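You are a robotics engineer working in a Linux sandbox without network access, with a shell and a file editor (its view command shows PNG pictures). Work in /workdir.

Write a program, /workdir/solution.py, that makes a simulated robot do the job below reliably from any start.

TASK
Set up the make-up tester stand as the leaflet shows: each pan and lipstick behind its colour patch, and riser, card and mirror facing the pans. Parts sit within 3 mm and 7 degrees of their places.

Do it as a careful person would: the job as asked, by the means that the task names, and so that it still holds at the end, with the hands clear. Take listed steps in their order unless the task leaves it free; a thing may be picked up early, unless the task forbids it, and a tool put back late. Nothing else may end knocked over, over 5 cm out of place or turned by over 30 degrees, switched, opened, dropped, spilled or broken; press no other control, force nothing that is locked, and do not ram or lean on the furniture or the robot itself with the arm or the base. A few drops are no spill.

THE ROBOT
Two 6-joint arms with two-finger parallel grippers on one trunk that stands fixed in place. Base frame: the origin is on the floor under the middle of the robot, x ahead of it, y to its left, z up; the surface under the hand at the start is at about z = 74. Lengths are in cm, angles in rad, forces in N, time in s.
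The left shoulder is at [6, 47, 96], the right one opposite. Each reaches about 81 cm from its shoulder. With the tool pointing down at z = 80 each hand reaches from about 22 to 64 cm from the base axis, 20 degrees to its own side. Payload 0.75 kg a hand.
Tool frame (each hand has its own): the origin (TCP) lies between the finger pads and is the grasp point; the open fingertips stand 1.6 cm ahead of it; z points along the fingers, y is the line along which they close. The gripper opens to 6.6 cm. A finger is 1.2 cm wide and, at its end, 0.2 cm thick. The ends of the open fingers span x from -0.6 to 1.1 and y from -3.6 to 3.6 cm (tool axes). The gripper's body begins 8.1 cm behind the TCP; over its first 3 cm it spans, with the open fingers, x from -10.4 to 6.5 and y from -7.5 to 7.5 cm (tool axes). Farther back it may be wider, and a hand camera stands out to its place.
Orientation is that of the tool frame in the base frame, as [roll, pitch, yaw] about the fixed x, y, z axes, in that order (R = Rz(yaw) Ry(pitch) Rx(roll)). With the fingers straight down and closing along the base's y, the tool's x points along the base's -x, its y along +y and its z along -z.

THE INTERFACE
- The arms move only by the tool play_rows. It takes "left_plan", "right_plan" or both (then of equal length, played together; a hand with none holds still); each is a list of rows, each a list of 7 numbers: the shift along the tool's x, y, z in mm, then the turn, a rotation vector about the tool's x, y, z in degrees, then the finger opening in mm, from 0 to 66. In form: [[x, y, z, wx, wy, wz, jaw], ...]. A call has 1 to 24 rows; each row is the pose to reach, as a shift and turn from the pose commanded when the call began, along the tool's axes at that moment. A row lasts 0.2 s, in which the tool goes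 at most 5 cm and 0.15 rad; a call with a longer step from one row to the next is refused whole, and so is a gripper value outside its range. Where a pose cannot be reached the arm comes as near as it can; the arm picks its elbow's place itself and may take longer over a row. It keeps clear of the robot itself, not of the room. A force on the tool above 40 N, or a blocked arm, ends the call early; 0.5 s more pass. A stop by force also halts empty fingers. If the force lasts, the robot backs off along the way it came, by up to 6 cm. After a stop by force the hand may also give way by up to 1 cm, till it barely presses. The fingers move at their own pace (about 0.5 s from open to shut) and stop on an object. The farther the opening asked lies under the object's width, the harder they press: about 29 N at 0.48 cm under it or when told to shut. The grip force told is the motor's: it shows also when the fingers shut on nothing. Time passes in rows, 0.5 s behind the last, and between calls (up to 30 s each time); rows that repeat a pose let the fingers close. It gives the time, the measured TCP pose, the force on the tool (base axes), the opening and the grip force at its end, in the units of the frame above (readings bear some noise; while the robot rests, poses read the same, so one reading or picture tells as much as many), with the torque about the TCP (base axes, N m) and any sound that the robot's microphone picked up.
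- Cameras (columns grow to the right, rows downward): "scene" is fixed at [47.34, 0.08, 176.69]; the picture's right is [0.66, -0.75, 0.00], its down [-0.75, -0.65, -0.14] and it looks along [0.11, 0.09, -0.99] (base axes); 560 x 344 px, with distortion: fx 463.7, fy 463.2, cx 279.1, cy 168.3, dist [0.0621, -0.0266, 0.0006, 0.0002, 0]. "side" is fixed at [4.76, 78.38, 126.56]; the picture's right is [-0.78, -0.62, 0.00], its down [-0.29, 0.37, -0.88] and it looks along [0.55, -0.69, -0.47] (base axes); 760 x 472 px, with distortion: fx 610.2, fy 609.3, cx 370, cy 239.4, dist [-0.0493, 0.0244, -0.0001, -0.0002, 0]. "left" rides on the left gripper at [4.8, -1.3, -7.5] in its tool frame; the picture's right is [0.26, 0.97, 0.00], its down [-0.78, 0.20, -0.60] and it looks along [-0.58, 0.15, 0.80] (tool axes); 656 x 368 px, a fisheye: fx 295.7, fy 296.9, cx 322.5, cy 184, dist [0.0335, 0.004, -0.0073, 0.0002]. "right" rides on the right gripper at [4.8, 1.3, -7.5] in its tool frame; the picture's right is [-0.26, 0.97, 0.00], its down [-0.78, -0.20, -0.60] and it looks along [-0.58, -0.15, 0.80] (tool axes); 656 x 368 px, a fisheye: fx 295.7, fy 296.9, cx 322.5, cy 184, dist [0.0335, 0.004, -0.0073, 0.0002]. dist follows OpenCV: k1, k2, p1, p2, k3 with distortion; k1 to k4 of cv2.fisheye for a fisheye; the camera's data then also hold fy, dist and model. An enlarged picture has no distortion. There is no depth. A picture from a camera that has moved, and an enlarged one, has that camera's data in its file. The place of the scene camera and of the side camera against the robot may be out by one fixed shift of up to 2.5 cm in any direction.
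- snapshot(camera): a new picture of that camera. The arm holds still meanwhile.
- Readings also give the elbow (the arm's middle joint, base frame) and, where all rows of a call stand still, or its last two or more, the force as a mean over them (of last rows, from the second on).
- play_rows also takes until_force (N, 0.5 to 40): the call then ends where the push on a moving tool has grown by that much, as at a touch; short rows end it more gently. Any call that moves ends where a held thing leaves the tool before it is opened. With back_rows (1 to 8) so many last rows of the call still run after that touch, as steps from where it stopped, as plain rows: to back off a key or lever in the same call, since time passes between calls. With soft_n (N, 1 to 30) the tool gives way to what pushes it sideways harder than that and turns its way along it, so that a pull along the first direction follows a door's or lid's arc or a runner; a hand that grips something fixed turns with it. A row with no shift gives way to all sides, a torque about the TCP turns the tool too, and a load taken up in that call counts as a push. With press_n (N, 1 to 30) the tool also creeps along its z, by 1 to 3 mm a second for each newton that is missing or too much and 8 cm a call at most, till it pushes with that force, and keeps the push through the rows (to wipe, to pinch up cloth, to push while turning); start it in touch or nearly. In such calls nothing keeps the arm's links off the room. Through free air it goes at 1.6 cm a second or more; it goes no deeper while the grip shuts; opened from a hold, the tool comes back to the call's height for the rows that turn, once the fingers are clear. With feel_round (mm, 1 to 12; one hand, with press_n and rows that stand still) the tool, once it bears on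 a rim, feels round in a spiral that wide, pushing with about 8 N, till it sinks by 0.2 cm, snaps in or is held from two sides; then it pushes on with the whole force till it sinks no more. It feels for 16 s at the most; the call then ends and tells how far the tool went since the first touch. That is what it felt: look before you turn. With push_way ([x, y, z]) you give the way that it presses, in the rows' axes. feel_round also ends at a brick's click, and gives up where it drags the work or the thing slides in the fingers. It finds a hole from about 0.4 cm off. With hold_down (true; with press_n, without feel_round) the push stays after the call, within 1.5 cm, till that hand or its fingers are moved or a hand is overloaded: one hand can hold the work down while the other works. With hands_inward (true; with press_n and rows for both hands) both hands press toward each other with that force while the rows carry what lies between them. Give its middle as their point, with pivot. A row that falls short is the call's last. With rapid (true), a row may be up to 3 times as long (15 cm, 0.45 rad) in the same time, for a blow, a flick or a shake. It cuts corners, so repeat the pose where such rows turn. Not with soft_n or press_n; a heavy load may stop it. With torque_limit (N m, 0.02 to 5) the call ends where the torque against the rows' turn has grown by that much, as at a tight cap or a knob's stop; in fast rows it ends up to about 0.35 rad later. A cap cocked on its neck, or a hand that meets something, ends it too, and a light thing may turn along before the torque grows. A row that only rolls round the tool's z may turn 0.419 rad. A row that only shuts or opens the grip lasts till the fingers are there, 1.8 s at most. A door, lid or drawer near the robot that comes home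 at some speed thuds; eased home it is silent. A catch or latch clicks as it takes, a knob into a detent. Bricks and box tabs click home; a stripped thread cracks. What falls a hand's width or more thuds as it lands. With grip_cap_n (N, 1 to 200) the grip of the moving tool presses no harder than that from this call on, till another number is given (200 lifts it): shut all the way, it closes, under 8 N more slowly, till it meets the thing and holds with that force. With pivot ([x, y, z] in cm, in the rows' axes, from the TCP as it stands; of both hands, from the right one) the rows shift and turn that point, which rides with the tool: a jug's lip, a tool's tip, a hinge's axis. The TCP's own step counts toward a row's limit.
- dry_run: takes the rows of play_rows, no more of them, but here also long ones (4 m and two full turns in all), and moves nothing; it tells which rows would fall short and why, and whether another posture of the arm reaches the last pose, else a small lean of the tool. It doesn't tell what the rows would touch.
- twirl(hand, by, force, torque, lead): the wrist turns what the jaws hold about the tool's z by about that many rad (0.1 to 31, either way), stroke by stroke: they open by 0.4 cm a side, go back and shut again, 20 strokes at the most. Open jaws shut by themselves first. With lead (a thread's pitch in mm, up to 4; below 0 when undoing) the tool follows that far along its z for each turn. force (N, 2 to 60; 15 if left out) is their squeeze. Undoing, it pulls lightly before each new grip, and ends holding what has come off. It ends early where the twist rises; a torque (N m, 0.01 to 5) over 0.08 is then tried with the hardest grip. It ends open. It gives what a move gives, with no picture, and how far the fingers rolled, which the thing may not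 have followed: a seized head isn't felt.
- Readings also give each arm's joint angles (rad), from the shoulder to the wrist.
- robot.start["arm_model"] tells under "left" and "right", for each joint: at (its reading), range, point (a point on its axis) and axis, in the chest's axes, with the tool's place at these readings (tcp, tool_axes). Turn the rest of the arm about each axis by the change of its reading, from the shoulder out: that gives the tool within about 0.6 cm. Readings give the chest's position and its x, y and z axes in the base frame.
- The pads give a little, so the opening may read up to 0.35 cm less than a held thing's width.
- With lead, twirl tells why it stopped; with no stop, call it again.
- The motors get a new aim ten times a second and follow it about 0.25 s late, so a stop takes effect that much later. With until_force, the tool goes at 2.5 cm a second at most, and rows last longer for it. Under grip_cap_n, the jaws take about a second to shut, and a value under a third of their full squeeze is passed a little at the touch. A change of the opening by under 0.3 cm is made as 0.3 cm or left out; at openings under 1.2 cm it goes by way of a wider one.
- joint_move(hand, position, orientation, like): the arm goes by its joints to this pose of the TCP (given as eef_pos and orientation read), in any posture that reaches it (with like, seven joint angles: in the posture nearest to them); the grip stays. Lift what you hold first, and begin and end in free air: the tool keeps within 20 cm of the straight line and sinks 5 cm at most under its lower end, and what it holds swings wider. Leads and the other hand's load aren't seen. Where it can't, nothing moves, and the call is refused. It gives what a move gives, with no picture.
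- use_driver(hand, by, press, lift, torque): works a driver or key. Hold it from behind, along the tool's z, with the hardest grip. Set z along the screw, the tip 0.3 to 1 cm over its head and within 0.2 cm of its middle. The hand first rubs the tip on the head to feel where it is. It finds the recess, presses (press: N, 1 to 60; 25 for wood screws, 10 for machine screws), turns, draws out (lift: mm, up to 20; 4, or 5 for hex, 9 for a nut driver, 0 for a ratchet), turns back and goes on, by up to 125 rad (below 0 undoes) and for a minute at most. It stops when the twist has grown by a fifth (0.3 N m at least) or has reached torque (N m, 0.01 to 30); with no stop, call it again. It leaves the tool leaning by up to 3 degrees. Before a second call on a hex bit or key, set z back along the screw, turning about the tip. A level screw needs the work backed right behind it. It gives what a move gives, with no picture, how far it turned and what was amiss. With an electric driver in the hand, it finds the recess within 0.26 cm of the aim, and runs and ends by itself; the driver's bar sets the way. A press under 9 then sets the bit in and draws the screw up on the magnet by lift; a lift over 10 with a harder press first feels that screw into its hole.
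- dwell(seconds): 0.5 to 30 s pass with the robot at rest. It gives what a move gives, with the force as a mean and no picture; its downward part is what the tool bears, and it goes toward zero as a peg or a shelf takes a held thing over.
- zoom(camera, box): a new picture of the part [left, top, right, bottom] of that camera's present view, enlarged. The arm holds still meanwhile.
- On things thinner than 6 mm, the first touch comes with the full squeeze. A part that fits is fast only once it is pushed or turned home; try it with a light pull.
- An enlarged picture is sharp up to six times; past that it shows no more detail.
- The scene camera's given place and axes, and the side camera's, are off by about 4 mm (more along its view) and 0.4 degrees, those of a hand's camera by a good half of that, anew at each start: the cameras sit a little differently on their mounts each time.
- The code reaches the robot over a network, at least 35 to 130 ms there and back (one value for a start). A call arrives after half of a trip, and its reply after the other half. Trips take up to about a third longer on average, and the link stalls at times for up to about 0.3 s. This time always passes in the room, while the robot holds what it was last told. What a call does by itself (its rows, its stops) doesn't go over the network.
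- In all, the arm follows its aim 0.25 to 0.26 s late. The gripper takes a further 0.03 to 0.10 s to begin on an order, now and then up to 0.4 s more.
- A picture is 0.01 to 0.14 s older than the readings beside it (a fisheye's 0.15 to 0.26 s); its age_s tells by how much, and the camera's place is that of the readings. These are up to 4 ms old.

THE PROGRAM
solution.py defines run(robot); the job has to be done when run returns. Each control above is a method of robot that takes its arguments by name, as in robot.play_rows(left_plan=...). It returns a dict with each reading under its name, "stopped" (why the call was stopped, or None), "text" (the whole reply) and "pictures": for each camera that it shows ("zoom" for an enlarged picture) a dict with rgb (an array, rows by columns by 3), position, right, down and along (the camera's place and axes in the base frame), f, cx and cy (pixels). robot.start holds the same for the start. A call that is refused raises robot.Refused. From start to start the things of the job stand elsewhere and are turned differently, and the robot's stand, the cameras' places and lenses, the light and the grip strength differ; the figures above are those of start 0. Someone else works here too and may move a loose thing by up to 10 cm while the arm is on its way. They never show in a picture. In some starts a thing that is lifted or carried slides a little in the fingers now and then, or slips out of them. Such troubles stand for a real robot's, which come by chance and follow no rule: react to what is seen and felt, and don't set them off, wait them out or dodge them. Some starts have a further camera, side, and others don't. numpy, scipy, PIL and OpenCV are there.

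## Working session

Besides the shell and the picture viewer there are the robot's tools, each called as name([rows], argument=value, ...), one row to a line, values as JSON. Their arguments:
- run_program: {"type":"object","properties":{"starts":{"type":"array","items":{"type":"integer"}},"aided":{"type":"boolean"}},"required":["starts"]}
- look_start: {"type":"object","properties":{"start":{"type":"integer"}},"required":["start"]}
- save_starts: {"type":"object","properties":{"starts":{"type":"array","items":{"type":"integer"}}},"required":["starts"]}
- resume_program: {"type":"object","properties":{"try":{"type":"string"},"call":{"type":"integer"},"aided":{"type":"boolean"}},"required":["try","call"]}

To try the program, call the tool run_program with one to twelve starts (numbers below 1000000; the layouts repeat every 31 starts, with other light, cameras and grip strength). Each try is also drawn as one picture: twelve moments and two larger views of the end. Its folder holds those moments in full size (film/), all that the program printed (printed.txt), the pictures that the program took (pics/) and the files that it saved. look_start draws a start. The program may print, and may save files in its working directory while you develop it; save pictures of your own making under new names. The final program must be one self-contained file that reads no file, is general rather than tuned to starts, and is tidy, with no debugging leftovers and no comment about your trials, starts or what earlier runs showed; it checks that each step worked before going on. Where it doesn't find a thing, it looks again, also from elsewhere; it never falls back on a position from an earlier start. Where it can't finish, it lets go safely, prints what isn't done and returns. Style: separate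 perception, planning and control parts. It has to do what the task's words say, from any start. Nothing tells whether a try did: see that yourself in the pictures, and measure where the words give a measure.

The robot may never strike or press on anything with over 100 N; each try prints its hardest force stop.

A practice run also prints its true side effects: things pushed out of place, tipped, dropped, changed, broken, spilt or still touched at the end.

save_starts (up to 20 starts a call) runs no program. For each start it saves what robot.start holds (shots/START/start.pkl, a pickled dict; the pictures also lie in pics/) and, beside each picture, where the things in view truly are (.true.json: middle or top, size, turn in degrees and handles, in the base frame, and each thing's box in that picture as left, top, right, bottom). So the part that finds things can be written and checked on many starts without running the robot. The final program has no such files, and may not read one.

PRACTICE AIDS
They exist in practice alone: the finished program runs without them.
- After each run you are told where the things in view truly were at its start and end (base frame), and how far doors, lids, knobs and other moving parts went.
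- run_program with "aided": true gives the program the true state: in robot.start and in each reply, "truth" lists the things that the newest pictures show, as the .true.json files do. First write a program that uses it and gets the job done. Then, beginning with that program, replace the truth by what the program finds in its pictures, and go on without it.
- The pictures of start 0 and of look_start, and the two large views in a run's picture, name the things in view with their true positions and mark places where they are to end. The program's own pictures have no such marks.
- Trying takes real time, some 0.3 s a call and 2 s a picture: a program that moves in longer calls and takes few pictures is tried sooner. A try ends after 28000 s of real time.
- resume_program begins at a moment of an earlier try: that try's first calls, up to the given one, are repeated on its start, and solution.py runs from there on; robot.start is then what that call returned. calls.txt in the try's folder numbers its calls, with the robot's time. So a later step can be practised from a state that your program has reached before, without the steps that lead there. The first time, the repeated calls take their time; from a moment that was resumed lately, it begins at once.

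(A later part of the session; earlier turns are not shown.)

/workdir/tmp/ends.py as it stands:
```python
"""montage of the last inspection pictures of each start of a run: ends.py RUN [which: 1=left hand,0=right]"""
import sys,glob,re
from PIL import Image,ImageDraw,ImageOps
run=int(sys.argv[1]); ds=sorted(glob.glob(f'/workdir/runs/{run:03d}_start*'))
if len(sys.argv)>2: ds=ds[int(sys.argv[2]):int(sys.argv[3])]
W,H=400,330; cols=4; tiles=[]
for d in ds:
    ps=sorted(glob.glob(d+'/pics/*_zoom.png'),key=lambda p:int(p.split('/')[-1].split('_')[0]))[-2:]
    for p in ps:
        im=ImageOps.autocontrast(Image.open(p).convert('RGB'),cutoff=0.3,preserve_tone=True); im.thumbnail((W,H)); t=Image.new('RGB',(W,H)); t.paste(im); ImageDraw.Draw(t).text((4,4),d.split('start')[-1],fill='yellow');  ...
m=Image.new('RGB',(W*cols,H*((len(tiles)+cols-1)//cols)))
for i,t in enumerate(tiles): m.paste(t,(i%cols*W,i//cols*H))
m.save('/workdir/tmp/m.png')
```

View /workdir/tmp/m.png

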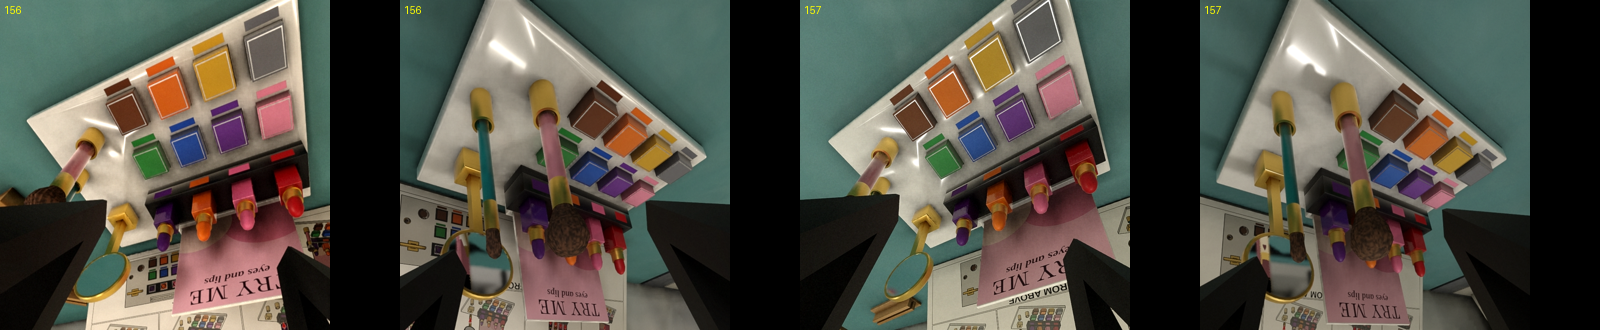

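run_program(starts=[158,159,160,161,162,163,164,165,166,167,168,169])

```text
start 158: the program ran to its end; ended at 1129 s after 499 calls; force stops 0; side effects: none; picture: runs/044_start158/film.png
truly, at the start (base frame, cm): white tester base middle [53.6, 15.1, 76.1], turned -90.0 degrees; black lipstick riser middle [39.8, 11.7, 75.4], turned 104.0 degrees; blue eyeshadow pan middle [40.0, 31.4, 74.7], turned -53.0 degrees; grey eyeshadow pan middle [55.6, 44.3, 74.7], turned -87.0 degrees; brown eyeshadow pan middle [48.4, 31.3, 74.7], turned -134.0 degrees; pink eyeshadow pan middle [42.7, 37.9, 74.7], turned -63.0 degrees; orange eyeshadow pan middle [55.3, 31.9, 74.7], turned -111.0 degrees; green eyeshadow pan middle [49.4, 40.7, 74.7], turned 121.0 degrees; gold eyeshadow pan middle [61.3, 32.6, 74.7], turned -79.0 degrees; purple eyeshadow pan middle [62.1, 39.3, 74.7], turned -81.0 degrees; orange tester lipstick middle [40.9, -1.1, 77.7], turned -61.0 degrees; purple tester lipstick middle [43.1, -6.2, 77.7], turned -108.0 degrees; red tester lipstick middle [52.5, -0.7, 77.7], turned -96.0 degrees; pink tester lipstick middle [44.9, -2.0, 77.7], turned -89.0 degrees; big blusher brush middle [54.1, -8.3, 80.9], turned -83.0 degrees; slim eyeshadow brush middle [54.7, -12.7, 80.7], turned -83.0 degrees
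truly, at the end (base frame, cm): white tester base middle [53.6, 15.0, 76.1], turned -90.0 degrees; black lipstick riser middle [57.1, 18.5, 77.0], turned -90.0 degrees; blue eyeshadow pan middle [52.5, 16.6, 75.8], turned 0.0 degrees; grey eyeshadow pan middle [48.0, 24.6, 75.8], turned -90.0 degrees; brown eyeshadow pan middle [48.0, 12.6, 75.8], turned 90.0 degrees; pink eyeshadow pan middle [52.5, 24.6, 75.8], turned 90.0 degrees; orange eyeshadow pan middle [48.0, 16.6, 75.8], turned 179.0 degrees; green eyeshadow pan middle [52.5, 12.6, 75.8], turned 90.0 degrees; gold eyeshadow pan middle [48.1, 20.6, 75.8], turned -180.0 degrees; purple eyeshadow pan middle [52.6, 20.5, 75.8], turned -180.0 degrees; orange tester lipstick middle [57.1, 16.5, 80.6], turned -1.0 degrees; purple tester lipstick middle [57.1, 12.5, 80.6], turned 180.0 degrees; red tester lipstick middle [57.2, 24.5, 80.6], turned -91.0 degrees; pink tester lipstick middle [57.2, 20.5, 80.6], turned 0.0 degrees; big blusher brush middle [48.8, 8.3, 82.1], turned -36.0 degrees; slim eyeshadow brush middle [51.3, 4.8, 81.9], turned -19.0 degrees
All parts are in place.

start 159: the program ran to its end; ended at 1156 s after 527 calls; force stops 0; side effects: none; picture: runs/044_start159/film.png
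truly, at the start (base frame, cm): white tester base middle [54.6, 13.4, 76.1], turned -97.0 degrees; black lipstick riser middle [39.0, 9.4, 75.4], turned -91.0 degrees; blue eyeshadow pan middle [40.6, 28.5, 74.7], turned 115.0 degrees; grey eyeshadow pan middle [44.4, 40.6, 74.7], turned -62.0 degrees; brown eyeshadow pan middle [46.1, 30.7, 74.7], turned -97.0 degrees; pink eyeshadow pan middle [54.7, 42.9, 74.7], turned -94.0 degrees; orange eyeshadow pan middle [51.2, 33.3, 74.7], turned -101.0 degrees; green eyeshadow pan middle [53.7, 38.1, 74.7], turned -76.0 degrees; gold eyeshadow pan middle [57.3, 30.3, 74.7], turned -72.0 degrees; purple eyeshadow pan middle [59.9, 35.4, 74.7], turned -91.0 degrees; orange tester lipstick middle [42.8, -3.5, 77.7], turned -58.0 degrees; purple tester lipstick middle [40.8, -13.7, 77.7], turned -61.0 degrees; red tester lipstick middle [49.9, -3.0, 77.7], turned -83.0 degrees; pink tester lipstick middle [48.3, -15.9, 77.7], turned -112.0 degrees; big blusher brush middle [55.7, -8.0, 80.9], turned -84.0 degrees; slim eyeshadow brush middle [56.2, -12.5, 80.7], turned -84.0 degrees
truly, at the end (base frame, cm): white tester base middle [54.6, 13.4, 76.1], turned -97.0 degrees; black lipstick riser middle [58.5, 16.4, 77.0], turned -97.0 degrees; blue eyeshadow pan middle [53.7, 15.0, 75.8], turned 173.0 degrees; grey eyeshadow pan middle [50.1, 23.4, 75.8], turned -97.0 degrees; brown eyeshadow pan middle [48.7, 11.5, 75.8], turned 173.0 degrees; pink eyeshadow pan middle [54.6, 22.9, 75.8], turned 83.0 degrees; orange eyeshadow pan middle [49.2, 15.6, 75.8], turned -96.0 degrees; green eyeshadow pan middle [53.2, 11.0, 75.8], turned -7.0 degrees; gold eyeshadow pan middle [49.7, 19.5, 75.8], turned -97.0 degrees; purple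 eyeshadow pan middle [54.2, 18.9, 75.8], turned 174.0 degrees; orange tester lipstick middle [58.2, 14.5, 80.6], turned -7.0 degrees; purple tester lipstick middle [57.7, 10.5, 80.6], turned -7.0 degrees; red tester lipstick middle [59.3, 22.4, 80.6], turned -7.0 degrees; pink tester lipstick middle [58.8, 18.4, 80.6], turned 83.0 degrees; big blusher brush middle [49.1, 7.2, 82.1], turned -43.0 degrees; slim eyeshadow brush middle [51.2, 3.4, 81.9], turned -97.0 degrees
Trouble: the riser is not turned as it was.
All parts are in place.

start 160: the program ran to its end; ended at 1241 s after 537 calls; force stops 0; side effects: none; picture: runs/044_start160/film.png
truly, at the start (base frame, cm): white tester base middle [50.4, 16.6, 76.1], turned -97.0 degrees; black lipstick riser middle [35.9, 23.4, 75.4], turned -79.0 degrees; blue eyeshadow pan middle [35.7, 36.8, 74.7], turned 139.0 degrees; grey eyeshadow pan middle [46.4, 50.1, 74.7], turned -101.0 degrees; brown eyeshadow pan middle [45.7, 32.7, 74.7], turned -75.0 degrees; pink eyeshadow pan middle [52.8, 47.9, 74.7], turned 13.0 degrees; orange eyeshadow pan middle [52.7, 32.9, 74.7], turned -96.0 degrees; green eyeshadow pan middle [46.4, 40.7, 74.7], turned -70.0 degrees; gold eyeshadow pan middle [52.4, 38.3, 74.7], turned -90.0 degrees; purple eyeshadow pan middle [58.2, 39.4, 74.7], turned -69.0 degrees; orange tester lipstick middle [33.7, 0.6, 77.7], turned -105.0 degrees; purple tester lipstick middle [46.6, -10.8, 77.7], turned -141.0 degrees; red tester lipstick middle [39.3, -1.5, 77.7], turned -96.0 degrees; pink tester lipstick middle [38.4, -5.8, 77.7], turned -70.0 degrees; big blusher brush middle [52.2, -1.7, 80.9], turned -83.0 degrees; slim eyeshadow brush middle [52.8,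 -6.1, 80.7], turned -83.0 degrees
truly, at the end (base frame, cm): white tester base middle [50.4, 16.6, 76.1], turned -97.0 degrees; black lipstick riser middle [54.3, 19.6, 77.0], turned -97.0 degrees; blue eyeshadow pan middle [49.5, 18.2, 75.8], turned 173.0 degrees; grey eyeshadow pan middle [46.0, 26.7, 75.8], turned -97.0 degrees; brown eyeshadow pan middle [44.6, 14.7, 75.8], turned -7.0 degrees; pink eyeshadow pan middle [50.5, 26.1, 75.8], turned 173.0 degrees; orange eyeshadow pan middle [45.0, 18.7, 75.8], turned 83.0 degrees; green eyeshadow pan middle [49.1, 14.2, 75.8], turned -97.0 degrees; gold eyeshadow pan middle [45.5, 22.6, 75.8], turned 83.0 degrees; purple eyeshadow pan middle [50.0, 22.2, 75.8], turned 173.0 degrees; orange tester lipstick middle [54.1, 17.6, 80.6], turned -7.0 degrees; purple tester lipstick middle [53.6, 13.6, 80.6], turned -7.0 degrees; red tester lipstick middle [55.1, 25.5, 80.6], turned -7.0 degrees; pink tester lipstick middle [54.6, 21.5, 80.6], turned -7.0 degrees; big blusher brush middle [44.8, 10.4, 82.1], turned -43.0 degrees; slim eyeshadow brush middle [47.1, 6.6, 81.9], turned -58.0 degrees
Trouble: the card has slid in the fingers.
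Trouble: the mirror has slid in the fingers.
All parts are in place.

start 161: the program ran to its end; ended at 1104 s after 511 calls; force stops 0; side effects: none; picture: runs/044_start161/film.png
truly, at the start (base frame, cm): white tester base middle [55.6, 12.8, 76.1], turned -91.0 degrees; black lipstick riser middle [39.3, 18.9, 75.4], turned -93.0 degrees; blue eyeshadow pan middle [44.8, 28.4, 74.7], turned -97.0 degrees; grey eyeshadow pan middle [50.9, 45.5, 74.7], turned -99.0 degrees; brown eyeshadow pan middle [50.1, 31.9, 74.7], turned -54.0 degrees; pink eyeshadow pan middle [45.5, 38.7, 74.7], turned -92.0 degrees; orange eyeshadow pan middle [57.5, 28.7, 74.7], turned -89.0 degrees; green eyeshadow pan middle [54.4, 39.4, 74.7], turned 31.0 degrees; gold eyeshadow pan middle [62.4, 29.6, 74.7], turned -91.0 degrees; purple eyeshadow pan middle [69.1, 40.5, 74.7], turned -101.0 degrees; orange tester lipstick middle [41.4, 3.9, 77.7], turned -55.0 degrees; purple tester lipstick middle [39.9, -11.8, 77.7], turned -132.0 degrees; red tester lipstick middle [52.9, -11.4, 77.7], turned -77.0 degrees; pink tester lipstick middle [46.4, -12.5, 77.7], turned -69.0 degrees; big blusher brush middle [58.4, -8.9, 80.9], turned -93.0 degrees; slim eyeshadow brush middle [58.1, -13.4, 80.7], turned -93.0 degrees
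truly, at the end (base frame, cm): white tester base middle [55.5, 12.8, 76.1], turned -92.0 degrees; black lipstick riser middle [59.1, 16.2, 77.0], turned -92.0 degrees; blue eyeshadow pan middle [54.5, 14.3, 75.8], turned -92.0 degrees; grey eyeshadow pan middle [50.2, 22.5, 75.8], turned 88.0 degrees; brown eyeshadow pan middle [49.9, 10.4, 75.8], turned 89.0 degrees; pink eyeshadow pan middle [54.7, 22.4, 75.8], turned -92.0 degrees; orange eyeshadow pan middle [50.0, 14.4, 75.8], turned 178.0 degrees; green eyeshadow pan middle [54.4, 10.3, 75.8], turned -1.0 degrees; gold eyeshadow pan middle [50.1, 18.4, 75.8], turned 178.0 degrees; purple eyeshadow pan middle [54.6, 18.3, 75.8], turned 178.0 degrees; orange tester lipstick middle [59.1, 14.2, 80.6], turned -2.0 degrees; purple tester lipstick middle [59.0, 10.2, 80.6], turned -92.0 degrees; red tester lipstick middle [59.4, 22.1, 80.6], turned 88.0 degrees; pink tester lipstick middle [59.2, 18.1, 80.6], turned -2.0 degrees; big blusher brush middle [50.6, 6.1, 82.1], turned -38.0 degrees; slim eyeshadow brush middle [53.1, 2.6, 81.9], turned -55.0 degrees
All parts are in place.

start 162: the program ran to its end; ended at 1086 s after 491 calls; force stops 0; side effects: none; picture: runs/044_start162/film.png
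truly, at the start (base frame, cm): white tester base middle [50.8, 12.0, 76.1], turned -88.0 degrees; black lipstick riser middle [37.8, 5.7, 75.4], turned -96.0 degrees; blue eyeshadow pan middle [39.0, 30.8, 74.7], turned 66.0 degrees; grey eyeshadow pan middle [35.1, 25.6, 74.7], turned -91.0 degrees; brown eyeshadow pan middle [44.5, 27.7, 74.7], turned -81.0 degrees; pink eyeshadow pan middle [40.8, 39.5, 74.7], turned -126.0 degrees; orange eyeshadow pan middle [50.3, 31.9, 74.7], turned -33.0 degrees; green eyeshadow pan middle [50.8, 42.0, 74.7], turned 136.0 degrees; gold eyeshadow pan middle [58.5, 32.1, 74.7], turned -101.0 degrees; purple eyeshadow pan middle [57.2, 41.1, 74.7], turned -168.0 degrees; orange tester lipstick middle [37.0, -7.1, 77.7], turned -89.0 degrees; purple tester lipstick middle [36.6, -12.9, 77.7], turned -68.0 degrees; red tester lipstick middle [43.1, -4.6, 77.7], turned -80.0 degrees; pink tester lipstick middle [42.0, -8.9, 77.7], turned -80.0 degrees; big blusher brush middle [52.0, -7.9, 80.9], turned -84.0 degrees; slim eyeshadow brush middle [52.5, -12.4, 80.7], turned -84.0 degrees
truly, at the end (base frame, cm): white tester base middle [50.7, 12.1, 76.1], turned -88.0 degrees; black lipstick riser middle [54.1, 15.7, 77.0], turned -88.0 degrees; blue eyeshadow pan middle [49.6, 13.6, 75.8], turned -88.0 degrees; grey eyeshadow pan middle [44.8, 21.3, 75.8], turned 92.0 degrees; brown eyeshadow pan middle [45.2, 9.4, 75.8], turned -88.0 degrees; pink eyeshadow pan middle [49.3, 21.5, 75.8], turned 92.0 degrees; orange eyeshadow pan middle [45.1, 13.4, 75.8], turned 2.0 degrees; green eyeshadow pan middle [49.7, 9.6, 75.8], turned 92.0 degrees; gold eyeshadow pan middle [44.9, 17.4, 75.8], turned -178.0 degrees; purple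 eyeshadow pan middle [49.4, 17.5, 75.8], turned -178.0 degrees; orange tester lipstick middle [54.2, 13.6, 80.6], turned 2.0 degrees; purple tester lipstick middle [54.3, 9.7, 80.6], turned 2.0 degrees; red tester lipstick middle [53.9, 21.6, 80.6], turned 2.0 degrees; pink tester lipstick middle [54.1, 17.6, 80.6], turned 2.0 degrees; big blusher brush middle [46.2, 5.1, 82.1], turned -16.0 degrees; slim eyeshadow brush middle [48.9, 1.7, 81.9], turned 1.0 degrees
Trouble: the card has slid in the fingers.
Trouble: the red lipstick is not where it was.
All parts are in place.

start 163: the program ran to its end; ended at 1209 s after 560 calls; force stops 0; side effects: none; picture: runs/044_start163/film.png
truly, at the start (base frame, cm): white tester base middle [55.6, 11.2, 76.1], turned -95.0 degrees; black lipstick riser middle [40.8, 13.4, 75.4], turned -73.0 degrees; blue eyeshadow pan middle [41.8, 31.9, 74.7], turned -68.0 degrees; grey eyeshadow pan middle [40.8, 37.2, 74.7], turned -114.0 degrees; brown eyeshadow pan middle [50.4, 28.7, 74.7], turned -91.0 degrees; pink eyeshadow pan middle [46.0, 40.1, 74.7], turned -117.0 degrees; orange eyeshadow pan middle [48.9, 34.5, 74.7], turned -98.0 degrees; green eyeshadow pan middle [51.4, 40.8, 74.7], turned -108.0 degrees; gold eyeshadow pan middle [55.9, 33.4, 74.7], turned -91.0 degrees; purple eyeshadow pan middle [60.1, 42.6, 74.7], turned -119.0 degrees; orange tester lipstick middle [39.0, 1.0, 77.7], turned -65.0 degrees; purple tester lipstick middle [39.3, -7.2, 77.7], turned -132.0 degrees; red tester lipstick middle [50.1, -7.0, 77.7], turned 34.0 degrees; pink tester lipstick middle [48.4, -14.9, 77.7], turned -115.0 degrees; big blusher brush middle [58.6, -8.4, 80.9], turned -98.0 degrees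; slim eyeshadow brush middle [58.0, -12.9, 80.7], turned -98.0 degrees
truly, at the end (base frame, cm): white tester base middle [55.5, 11.3, 76.1], turned -95.0 degrees; black lipstick riser middle [59.3, 14.5, 77.0], turned -95.0 degrees; blue eyeshadow pan middle [54.6, 12.9, 75.8], turned 85.0 degrees; grey eyeshadow pan middle [50.8, 21.2, 75.8], turned 85.0 degrees; brown eyeshadow pan middle [49.7, 9.3, 75.8], turned -95.0 degrees; pink eyeshadow pan middle [55.3, 20.8, 75.8], turned -95.0 degrees; orange eyeshadow pan middle [50.1, 13.3, 75.8], turned -95.0 degrees; green eyeshadow pan middle [54.2, 8.9, 75.8], turned -5.0 degrees; gold eyeshadow pan middle [50.5, 17.2, 75.8], turned 175.0 degrees; purple eyeshadow pan middle [54.9, 16.9, 75.8], turned 85.0 degrees; orange tester lipstick middle [59.1, 12.5, 80.6], turned -6.0 degrees; purple tester lipstick middle [58.8, 8.5, 80.6], turned -95.0 degrees; red tester lipstick middle [59.9, 20.5, 80.6], turned 85.0 degrees; pink tester lipstick middle [59.5, 16.4, 80.6], turned 85.0 degrees; big blusher brush middle [50.1, 5.0, 82.1], turned -59.0 degrees; slim eyeshadow brush middle [52.4, 1.3, 81.9], turned -95.0 degrees
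All parts are in place.

start 164: the program ran to its end; ended at 1264 s after 577 calls; force stops 0; side effects: none; picture: runs/044_start164/film.png
truly, at the start (base frame, cm): white tester base middle [56.8, 13.0, 76.1], turned -91.0 degrees; black lipstick riser middle [41.2, 16.1, 75.4], turned -72.0 degrees; blue eyeshadow pan middle [39.8, 32.4, 74.7], turned -93.0 degrees; grey eyeshadow pan middle [51.5, 45.5, 74.7], turned -96.0 degrees; brown eyeshadow pan middle [45.3, 29.6, 74.7], turned -71.0 degrees; pink eyeshadow pan middle [40.1, 38.7, 74.7], turned -64.0 degrees; orange eyeshadow pan middle [51.4, 29.3, 74.7], turned -116.0 degrees; green eyeshadow pan middle [57.1, 32.8, 74.7], turned -76.0 degrees; gold eyeshadow pan middle [62.6, 29.8, 74.7], turned -85.0 degrees; purple eyeshadow pan middle [60.2, 43.4, 74.7], turned -176.0 degrees; orange tester lipstick middle [41.8, 0.9, 77.7], turned 14.0 degrees; purple tester lipstick middle [41.9, -13.7, 77.7], turned 34.0 degrees; red tester lipstick middle [62.2, -7.2, 77.7], turned -111.0 degrees; pink tester lipstick middle [50.4, -11.6, 77.7], turned -88.0 degrees; big blusher brush middle [56.4, -9.8, 80.9], turned -89.0 degrees; slim eyeshadow brush middle [56.5, -14.3, 80.7], turned -89.0 degrees
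truly, at the end (base frame, cm): white tester base middle [56.8, 13.0, 76.1], turned -91.0 degrees; black lipstick riser middle [60.4, 16.5, 77.0], turned -92.0 degrees; blue eyeshadow pan middle [55.7, 14.6, 75.8], turned -91.0 degrees; grey eyeshadow pan middle [51.4, 22.7, 75.8], turned -91.0 degrees; brown eyeshadow pan middle [51.1, 10.6, 75.8], turned 179.0 degrees; pink eyeshadow pan middle [55.9, 22.5, 75.8], turned 89.0 degrees; orange eyeshadow pan middle [51.2, 14.7, 75.8], turned 89.0 degrees; green eyeshadow pan middle [55.7, 10.5, 75.8], turned -91.0 degrees; gold eyeshadow pan middle [51.3, 18.7, 75.8], turned 179.0 degrees; purple eyeshadow pan middle [55.8, 18.6, 75.8], turned 89.0 degrees; orange tester lipstick middle [60.3, 14.4, 80.6], turned 89.0 degrees; purple tester lipstick middle [60.2, 10.4, 80.6], turned 89.0 degrees; red tester lipstick middle [60.5, 22.4, 80.6], turned -2.0 degrees; pink tester lipstick middle [60.4, 18.4, 80.6], turned -91.0 degrees; big blusher brush middle [51.9, 6.3, 82.1], turned -21.0 degrees; slim eyeshadow brush middle [54.2, 2.6, 81.9], turned -38.0 degrees
All parts are in place.

start 165: the program ran to its end; ended at 1145 s after 518 calls; force stops 0; side effects: none; picture: runs/044_start165/film.png
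truly, at the start (base frame, cm): white tester base middle [53.6, 12.9, 76.1], turned -93.0 degrees; black lipstick riser middle [39.1, 15.4, 75.4], turned -88.0 degrees; blue eyeshadow pan middle [39.7, 27.0, 74.7], turned -115.0 degrees; grey eyeshadow pan middle [42.8, 38.7, 74.7], turned -101.0 degrees; brown eyeshadow pan middle [50.9, 28.8, 74.7], turned -70.0 degrees; pink eyeshadow pan middle [59.1, 43.3, 74.7], turned -107.0 degrees; orange eyeshadow pan middle [44.9, 30.5, 74.7], turned -73.0 degrees; green eyeshadow pan middle [51.4, 40.1, 74.7], turned -110.0 degrees; gold eyeshadow pan middle [57.9, 36.4, 74.7], turned -78.0 degrees; purple eyeshadow pan middle [57.5, 30.8, 74.7], turned -119.0 degrees; orange tester lipstick middle [42.1, -2.0, 77.7], turned -84.0 degrees; purple tester lipstick middle [38.3, -8.3, 77.7], turned -94.0 degrees; red tester lipstick middle [39.4, 3.2, 77.7], turned 59.0 degrees; pink tester lipstick middle [47.3, -6.7, 77.7], turned -115.0 degrees; big blusher brush middle [53.5, -5.9, 80.9], turned -91.0 degrees; slim eyeshadow brush middle [53.4, -10.3, 80.7], turned -91.0 degrees
truly, at the end (base frame, cm): white tester base middle [53.5, 13.0, 76.1], turned -93.0 degrees; black lipstick riser middle [57.1, 16.2, 77.0], turned -93.0 degrees; blue eyeshadow pan middle [52.4, 14.5, 75.8], turned 88.0 degrees; grey eyeshadow pan middle [48.3, 22.7, 75.8], turned 87.0 degrees; brown eyeshadow pan middle [47.7, 10.7, 75.8], turned -3.0 degrees; pink eyeshadow pan middle [52.8, 22.5, 75.8], turned 177.0 degrees; orange eyeshadow pan middle [47.9, 14.8, 75.8], turned -3.0 degrees; green eyeshadow pan middle [52.2, 10.5, 75.8], turned -93.0 degrees; gold eyeshadow pan middle [48.1, 18.7, 75.8], turned 177.0 degrees; purple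 eyeshadow pan middle [52.7, 18.5, 75.8], turned 177.0 degrees; orange tester lipstick middle [57.0, 14.3, 80.6], turned -93.0 degrees; purple tester lipstick middle [56.8, 10.2, 80.6], turned -4.0 degrees; red tester lipstick middle [57.5, 22.2, 80.6], turned 87.0 degrees; pink tester lipstick middle [57.2, 18.2, 80.6], turned -92.0 degrees; big blusher brush middle [48.3, 6.4, 82.1], turned -39.0 degrees; slim eyeshadow brush middle [50.7, 2.8, 81.9], turned -57.0 degrees
All parts are in place.

start 166: the program ran to its end; ended at 1221 s after 511 calls; force stops 0; side effects: none; picture: runs/044_start166/film.png
truly, at the start (base frame, cm): white tester base middle [49.8, 12.5, 76.1], turned -99.0 degrees; black lipstick riser middle [34.6, 14.5, 75.4], turned -83.0 degrees; blue eyeshadow pan middle [34.1, 30.2, 74.7], turned -82.0 degrees; grey eyeshadow pan middle [35.3, 38.5, 74.7], turned -86.0 degrees; brown eyeshadow pan middle [45.7, 32.6, 74.7], turned -51.0 degrees; pink eyeshadow pan middle [53.4, 43.3, 74.7], turned -62.0 degrees; orange eyeshadow pan middle [53.2, 30.3, 74.7], turned -95.0 degrees; green eyeshadow pan middle [38.8, 30.0, 74.7], turned -90.0 degrees; gold eyeshadow pan middle [58.8, 29.3, 74.7], turned -91.0 degrees; purple eyeshadow pan middle [58.0, 36.2, 74.7], turned -108.0 degrees; orange tester lipstick middle [36.1, 3.0, 77.7], turned -112.0 degrees; purple tester lipstick middle [35.5, -8.2, 77.7], turned -125.0 degrees; red tester lipstick middle [40.0, -8.4, 77.7], turned -97.0 degrees; pink tester lipstick middle [34.1, -1.8, 77.7], turned 154.0 degrees; big blusher brush middle [53.7, -9.5, 80.9], turned -107.0 degrees; slim eyeshadow brush middle [52.3, -13.8, 80.7], turned -107.0 degrees
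truly, at the end (base frame, cm): white tester base middle [49.8, 12.5, 76.1], turned -99.0 degrees; black lipstick riser middle [53.8, 15.4, 77.0], turned -99.0 degrees; blue eyeshadow pan middle [48.9, 14.1, 75.8], turned 81.0 degrees; grey eyeshadow pan middle [45.7, 22.5, 76.1], turned -99.0 degrees; brown eyeshadow pan middle [43.8, 10.9, 75.8], turned 172.0 degrees; pink eyeshadow pan middle [50.2, 22.0, 75.8], turned 171.0 degrees; orange eyeshadow pan middle [44.5, 14.9, 75.8], turned -99.0 degrees; green eyeshadow pan middle [48.2, 10.2, 75.8], turned -99.0 degrees; gold eyeshadow pan middle [45.1, 18.8, 75.8], turned 171.0 degrees; purple eyeshadow pan middle [49.6, 18.0, 75.8], turned 171.0 degrees; orange tester lipstick middle [53.5, 13.4, 80.6], turned -9.0 degrees; purple tester lipstick middle [52.9, 9.5, 80.6], turned -100.0 degrees; red tester lipstick middle [54.8, 21.3, 80.6], turned -9.0 degrees; pink tester lipstick middle [54.1, 17.3, 80.6], turned -100.0 degrees; big blusher brush middle [44.0, 6.5, 82.1], turned -80.0 degrees; slim eyeshadow brush middle [46.0, 2.6, 81.9], turned -11.0 degrees
Trouble: the brown pan is not turned as it was.
Trouble: the brown pan is not turned as it was.
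All parts are in place.

start 167: the program ran to its end; ended at 1081 s after 477 calls; force stops 0; side effects: none; picture: runs/044_start167/film.png
truly, at the start (base frame, cm): white tester base middle [50.1, 14.3, 76.1], turned -95.0 degrees; black lipstick riser middle [34.0, 17.5, 75.4], turned -86.0 degrees; blue eyeshadow pan middle [34.8, 31.3, 74.7], turned -70.0 degrees; grey eyeshadow pan middle [38.5, 39.9, 74.7], turned -177.0 degrees; brown eyeshadow pan middle [43.7, 32.2, 74.7], turned -100.0 degrees; pink eyeshadow pan middle [45.4, 38.0, 74.7], turned -73.0 degrees; orange eyeshadow pan middle [52.4, 30.4, 74.7], turned 54.0 degrees; green eyeshadow pan middle [51.7, 39.8, 74.7], turned -66.0 degrees; gold eyeshadow pan middle [57.7, 30.9, 74.7], turned -102.0 degrees; purple eyeshadow pan middle [57.4, 39.5, 74.7], turned -93.0 degrees; orange tester lipstick middle [36.0, -6.3, 77.7], turned -96.0 degrees; purple tester lipstick middle [39.6, -2.8, 77.7], turned -91.0 degrees; red tester lipstick middle [52.0, -2.7, 77.7], turned -115.0 degrees; pink tester lipstick middle [40.6, -12.1, 77.7], turned -97.0 degrees; big blusher brush middle [52.2, -10.3, 80.9], turned -106.0 degrees; slim eyeshadow brush middle [50.9, -14.6, 80.7], turned -106.0 degrees
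truly, at the end (base frame, cm): white tester base middle [50.2, 14.3, 76.1], turned -95.0 degrees; black lipstick riser middle [53.9, 17.4, 77.0], turned -96.0 degrees; blue eyeshadow pan middle [49.2, 15.9, 75.8], turned -6.0 degrees; grey eyeshadow pan middle [45.4, 24.2, 75.8], turned -5.0 degrees; brown eyeshadow pan middle [44.3, 12.4, 75.8], turned 85.0 degrees; pink eyeshadow pan middle [49.9, 23.9, 75.8], turned 85.0 degrees; orange eyeshadow pan middle [44.7, 16.4, 75.8], turned -5.0 degrees; green eyeshadow pan middle [48.8, 11.9, 75.8], turned -95.0 degrees; gold eyeshadow pan middle [45.1, 20.3, 75.8], turned 175.0 degrees; purple eyeshadow pan middle [49.6, 19.9, 75.8], turned -94.0 degrees; orange tester lipstick middle [53.8, 15.4, 80.6], turned -7.0 degrees; purple tester lipstick middle [53.4, 11.5, 80.6], turned -6.0 degrees; red tester lipstick middle [54.6, 23.3, 80.6], turned -96.0 degrees; pink tester lipstick middle [54.2, 19.4, 80.6], turned -6.0 degrees; big blusher brush middle [44.7, 8.0, 82.1], turned -23.0 degrees; slim eyeshadow brush middle [47.0, 4.3, 81.9], turned -59.0 degrees
All parts are in place.

start 168: the program ran to its end; ended at 1272 s after 542 calls; force stops 0; side effects: none; picture: runs/044_start168/film.png
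truly, at the start (base frame, cm): white tester base middle [51.6, 15.3, 76.1], turned -91.0 degrees; black lipstick riser middle [38.4, 17.5, 75.4], turned -80.0 degrees; blue eyeshadow pan middle [34.5, 32.3, 74.7], turned -95.0 degrees; grey eyeshadow pan middle [36.4, 42.7, 74.7], turned -107.0 degrees; brown eyeshadow pan middle [39.9, 33.2, 74.7], turned -63.0 degrees; pink eyeshadow pan middle [41.7, 42.5, 74.7], turned -100.0 degrees; orange eyeshadow pan middle [46.4, 32.6, 74.7], turned -123.0 degrees; green eyeshadow pan middle [46.9, 40.6, 74.7], turned -72.0 degrees; gold eyeshadow pan middle [55.1, 30.9, 74.7], turned -87.0 degrees; purple eyeshadow pan middle [57.6, 35.7, 74.7], turned -86.0 degrees; orange tester lipstick middle [36.4, -1.6, 77.7], turned -113.0 degrees; purple tester lipstick middle [38.1, -8.5, 77.7], turned 152.0 degrees; red tester lipstick middle [42.3, -4.9, 77.7], turned -84.0 degrees; pink tester lipstick middle [37.6, -13.3, 77.7], turned 93.0 degrees; big blusher brush middle [49.5, -8.8, 80.9], turned -92.0 degrees; slim eyeshadow brush middle [49.3, -13.3, 80.7], turned -92.0 degrees
truly, at the end (base frame, cm): white tester base middle [51.6, 15.3, 76.1], turned -91.0 degrees; black lipstick riser middle [55.1, 18.7, 77.0], turned -91.0 degrees; blue eyeshadow pan middle [50.5, 16.8, 75.8], turned 89.0 degrees; grey eyeshadow pan middle [46.1, 24.9, 75.8], turned -90.0 degrees; brown eyeshadow pan middle [46.0, 12.8, 75.8], turned -1.0 degrees; pink eyeshadow pan middle [50.6, 24.8, 75.8], turned -91.0 degrees; orange eyeshadow pan middle [46.0, 16.8, 75.8], turned 89.0 degrees; green eyeshadow pan middle [50.4, 12.8, 75.8], turned 179.0 degrees; gold eyeshadow pan middle [46.1, 20.8, 75.8], turned -91.0 degrees; purple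 eyeshadow pan middle [50.5, 20.8, 75.8], turned 179.0 degrees; orange tester lipstick middle [55.1, 16.7, 80.6], turned -91.0 degrees; purple tester lipstick middle [55.0, 12.7, 80.6], turned 179.0 degrees; red tester lipstick middle [55.3, 24.7, 80.6], turned -1.0 degrees; pink tester lipstick middle [55.1, 20.7, 80.6], turned 179.0 degrees; big blusher brush middle [46.7, 8.6, 82.1], turned -37.0 degrees; slim eyeshadow brush middle [49.2, 5.0, 81.9], turned -37.0 degrees
Trouble: the mirror has slid in the fingers.
All parts are in place.

start 169: the program ran to its end; ended at 1161 s after 526 calls; force stops 0; side effects: none; picture: runs/044_start169/film.png
truly, at the start (base frame, cm): white tester base middle [48.9, 19.1, 76.1], turned -92.0 degrees; black lipstick riser middle [35.4, 19.0, 75.4], turned -95.0 degrees; blue eyeshadow pan middle [34.2, 33.6, 74.7], turned -81.0 degrees; grey eyeshadow pan middle [38.4, 47.2, 74.7], turned 50.0 degrees; brown eyeshadow pan middle [46.0, 36.5, 74.7], turned -48.0 degrees; pink eyeshadow pan middle [39.1, 41.2, 74.7], turned -118.0 degrees; orange eyeshadow pan middle [51.4, 35.3, 74.7], turned -102.0 degrees; green eyeshadow pan middle [47.9, 44.0, 74.7], turned -171.0 degrees; gold eyeshadow pan middle [56.7, 37.5, 74.7], turned -108.0 degrees; purple eyeshadow pan middle [57.1, 45.0, 74.7], turned -114.0 degrees; orange tester lipstick middle [37.3, 2.4, 77.7], turned -114.0 degrees; purple tester lipstick middle [41.6, -12.9, 77.7], turned -120.0 degrees; red tester lipstick middle [43.4, 1.4, 77.7], turned -94.0 degrees; pink tester lipstick middle [41.9, -4.1, 77.7], turned -91.0 degrees; big blusher brush middle [50.9, -0.9, 80.9], turned -76.0 degrees; slim eyeshadow brush middle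 [52.0, -5.3, 80.7], turned -76.0 degrees
truly, at the end (base frame, cm): white tester base middle [48.9, 19.1, 76.1], turned -92.0 degrees; black lipstick riser middle [52.6, 22.5, 77.0], turned -92.0 degrees; blue eyeshadow pan middle [47.9, 20.7, 75.8], turned 88.0 degrees; grey eyeshadow pan middle [43.7, 28.9, 75.8], turned 88.0 degrees; brown eyeshadow pan middle [43.2, 16.8, 75.8], turned 177.0 degrees; pink eyeshadow pan middle [48.2, 28.7, 75.8], turned -92.0 degrees; orange eyeshadow pan middle [43.4, 20.9, 75.8], turned -92.0 degrees; green eyeshadow pan middle [47.7, 16.7, 75.8], turned 88.0 degrees; gold eyeshadow pan middle [43.6, 24.9, 75.8], turned 178.0 degrees; purple eyeshadow pan middle [48.0, 24.7, 75.8], turned 178.0 degrees; orange tester lipstick middle [52.5, 20.5, 80.6], turned -2.0 degrees; purple tester lipstick middle [52.4, 16.5, 80.6], turned -92.0 degrees; red tester lipstick middle [52.9, 28.5, 80.6], turned -92.0 degrees; pink tester lipstick middle [52.7, 24.5, 80.6], turned -92.0 degrees; big blusher brush middle [43.8, 12.6, 82.1], turned -128.0 degrees; slim eyeshadow brush middle [46.3, 8.9, 81.9], turned -92.0 degrees
Trouble: the mirror has slid in the fingers.
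All parts are in place.
```

```bash
cd /workdir && python3 tmp/ends.py 44 0 6 && cp tmp/m.png tmp/m1.png && python3 tmp/ends.py 44 6 12 && cp tmp/m.png tmp/m2.png; ls runs/044_start166/pics/*.png | tail -3; cat tmp/raw.py | head -30
```

```text
runs/044_start166/pics/551_zoom.png
runs/044_start166/pics/554_zoom.png
runs/044_start166/pics/558_zoom.png
import sys; sys.path.insert(0,'/workdir/tmp')
from PIL import Image, ImageDraw
import glob
# raw.py RUN START n n sSTART n ...
run=int(sys.argv[1]); st=sys.argv[2]; ims=[]
for a in sys.argv[3:]:
    if a[0]=='s': st=a[1:]; continue
    im=Image.open(f'/workdir/runs/{run:03d}_start{st}/r{int(a):04d}.png').convert('RGB'); im.thumbnail((440,440)); ImageDraw.Draw(im).text((4,4),f'{st}:{a}',fill=(255,0,0)); ims.append(im)
c=min(len(ims),3); rws=(len(ims)+c-1)//c; M=Image.new('RGB',(440*c,440*rws))
for i,im in enumerate(ims): M.paste(im,(440*(i%c),440*(i//c)))
M.save('/workdir/tmp/m.png')
```

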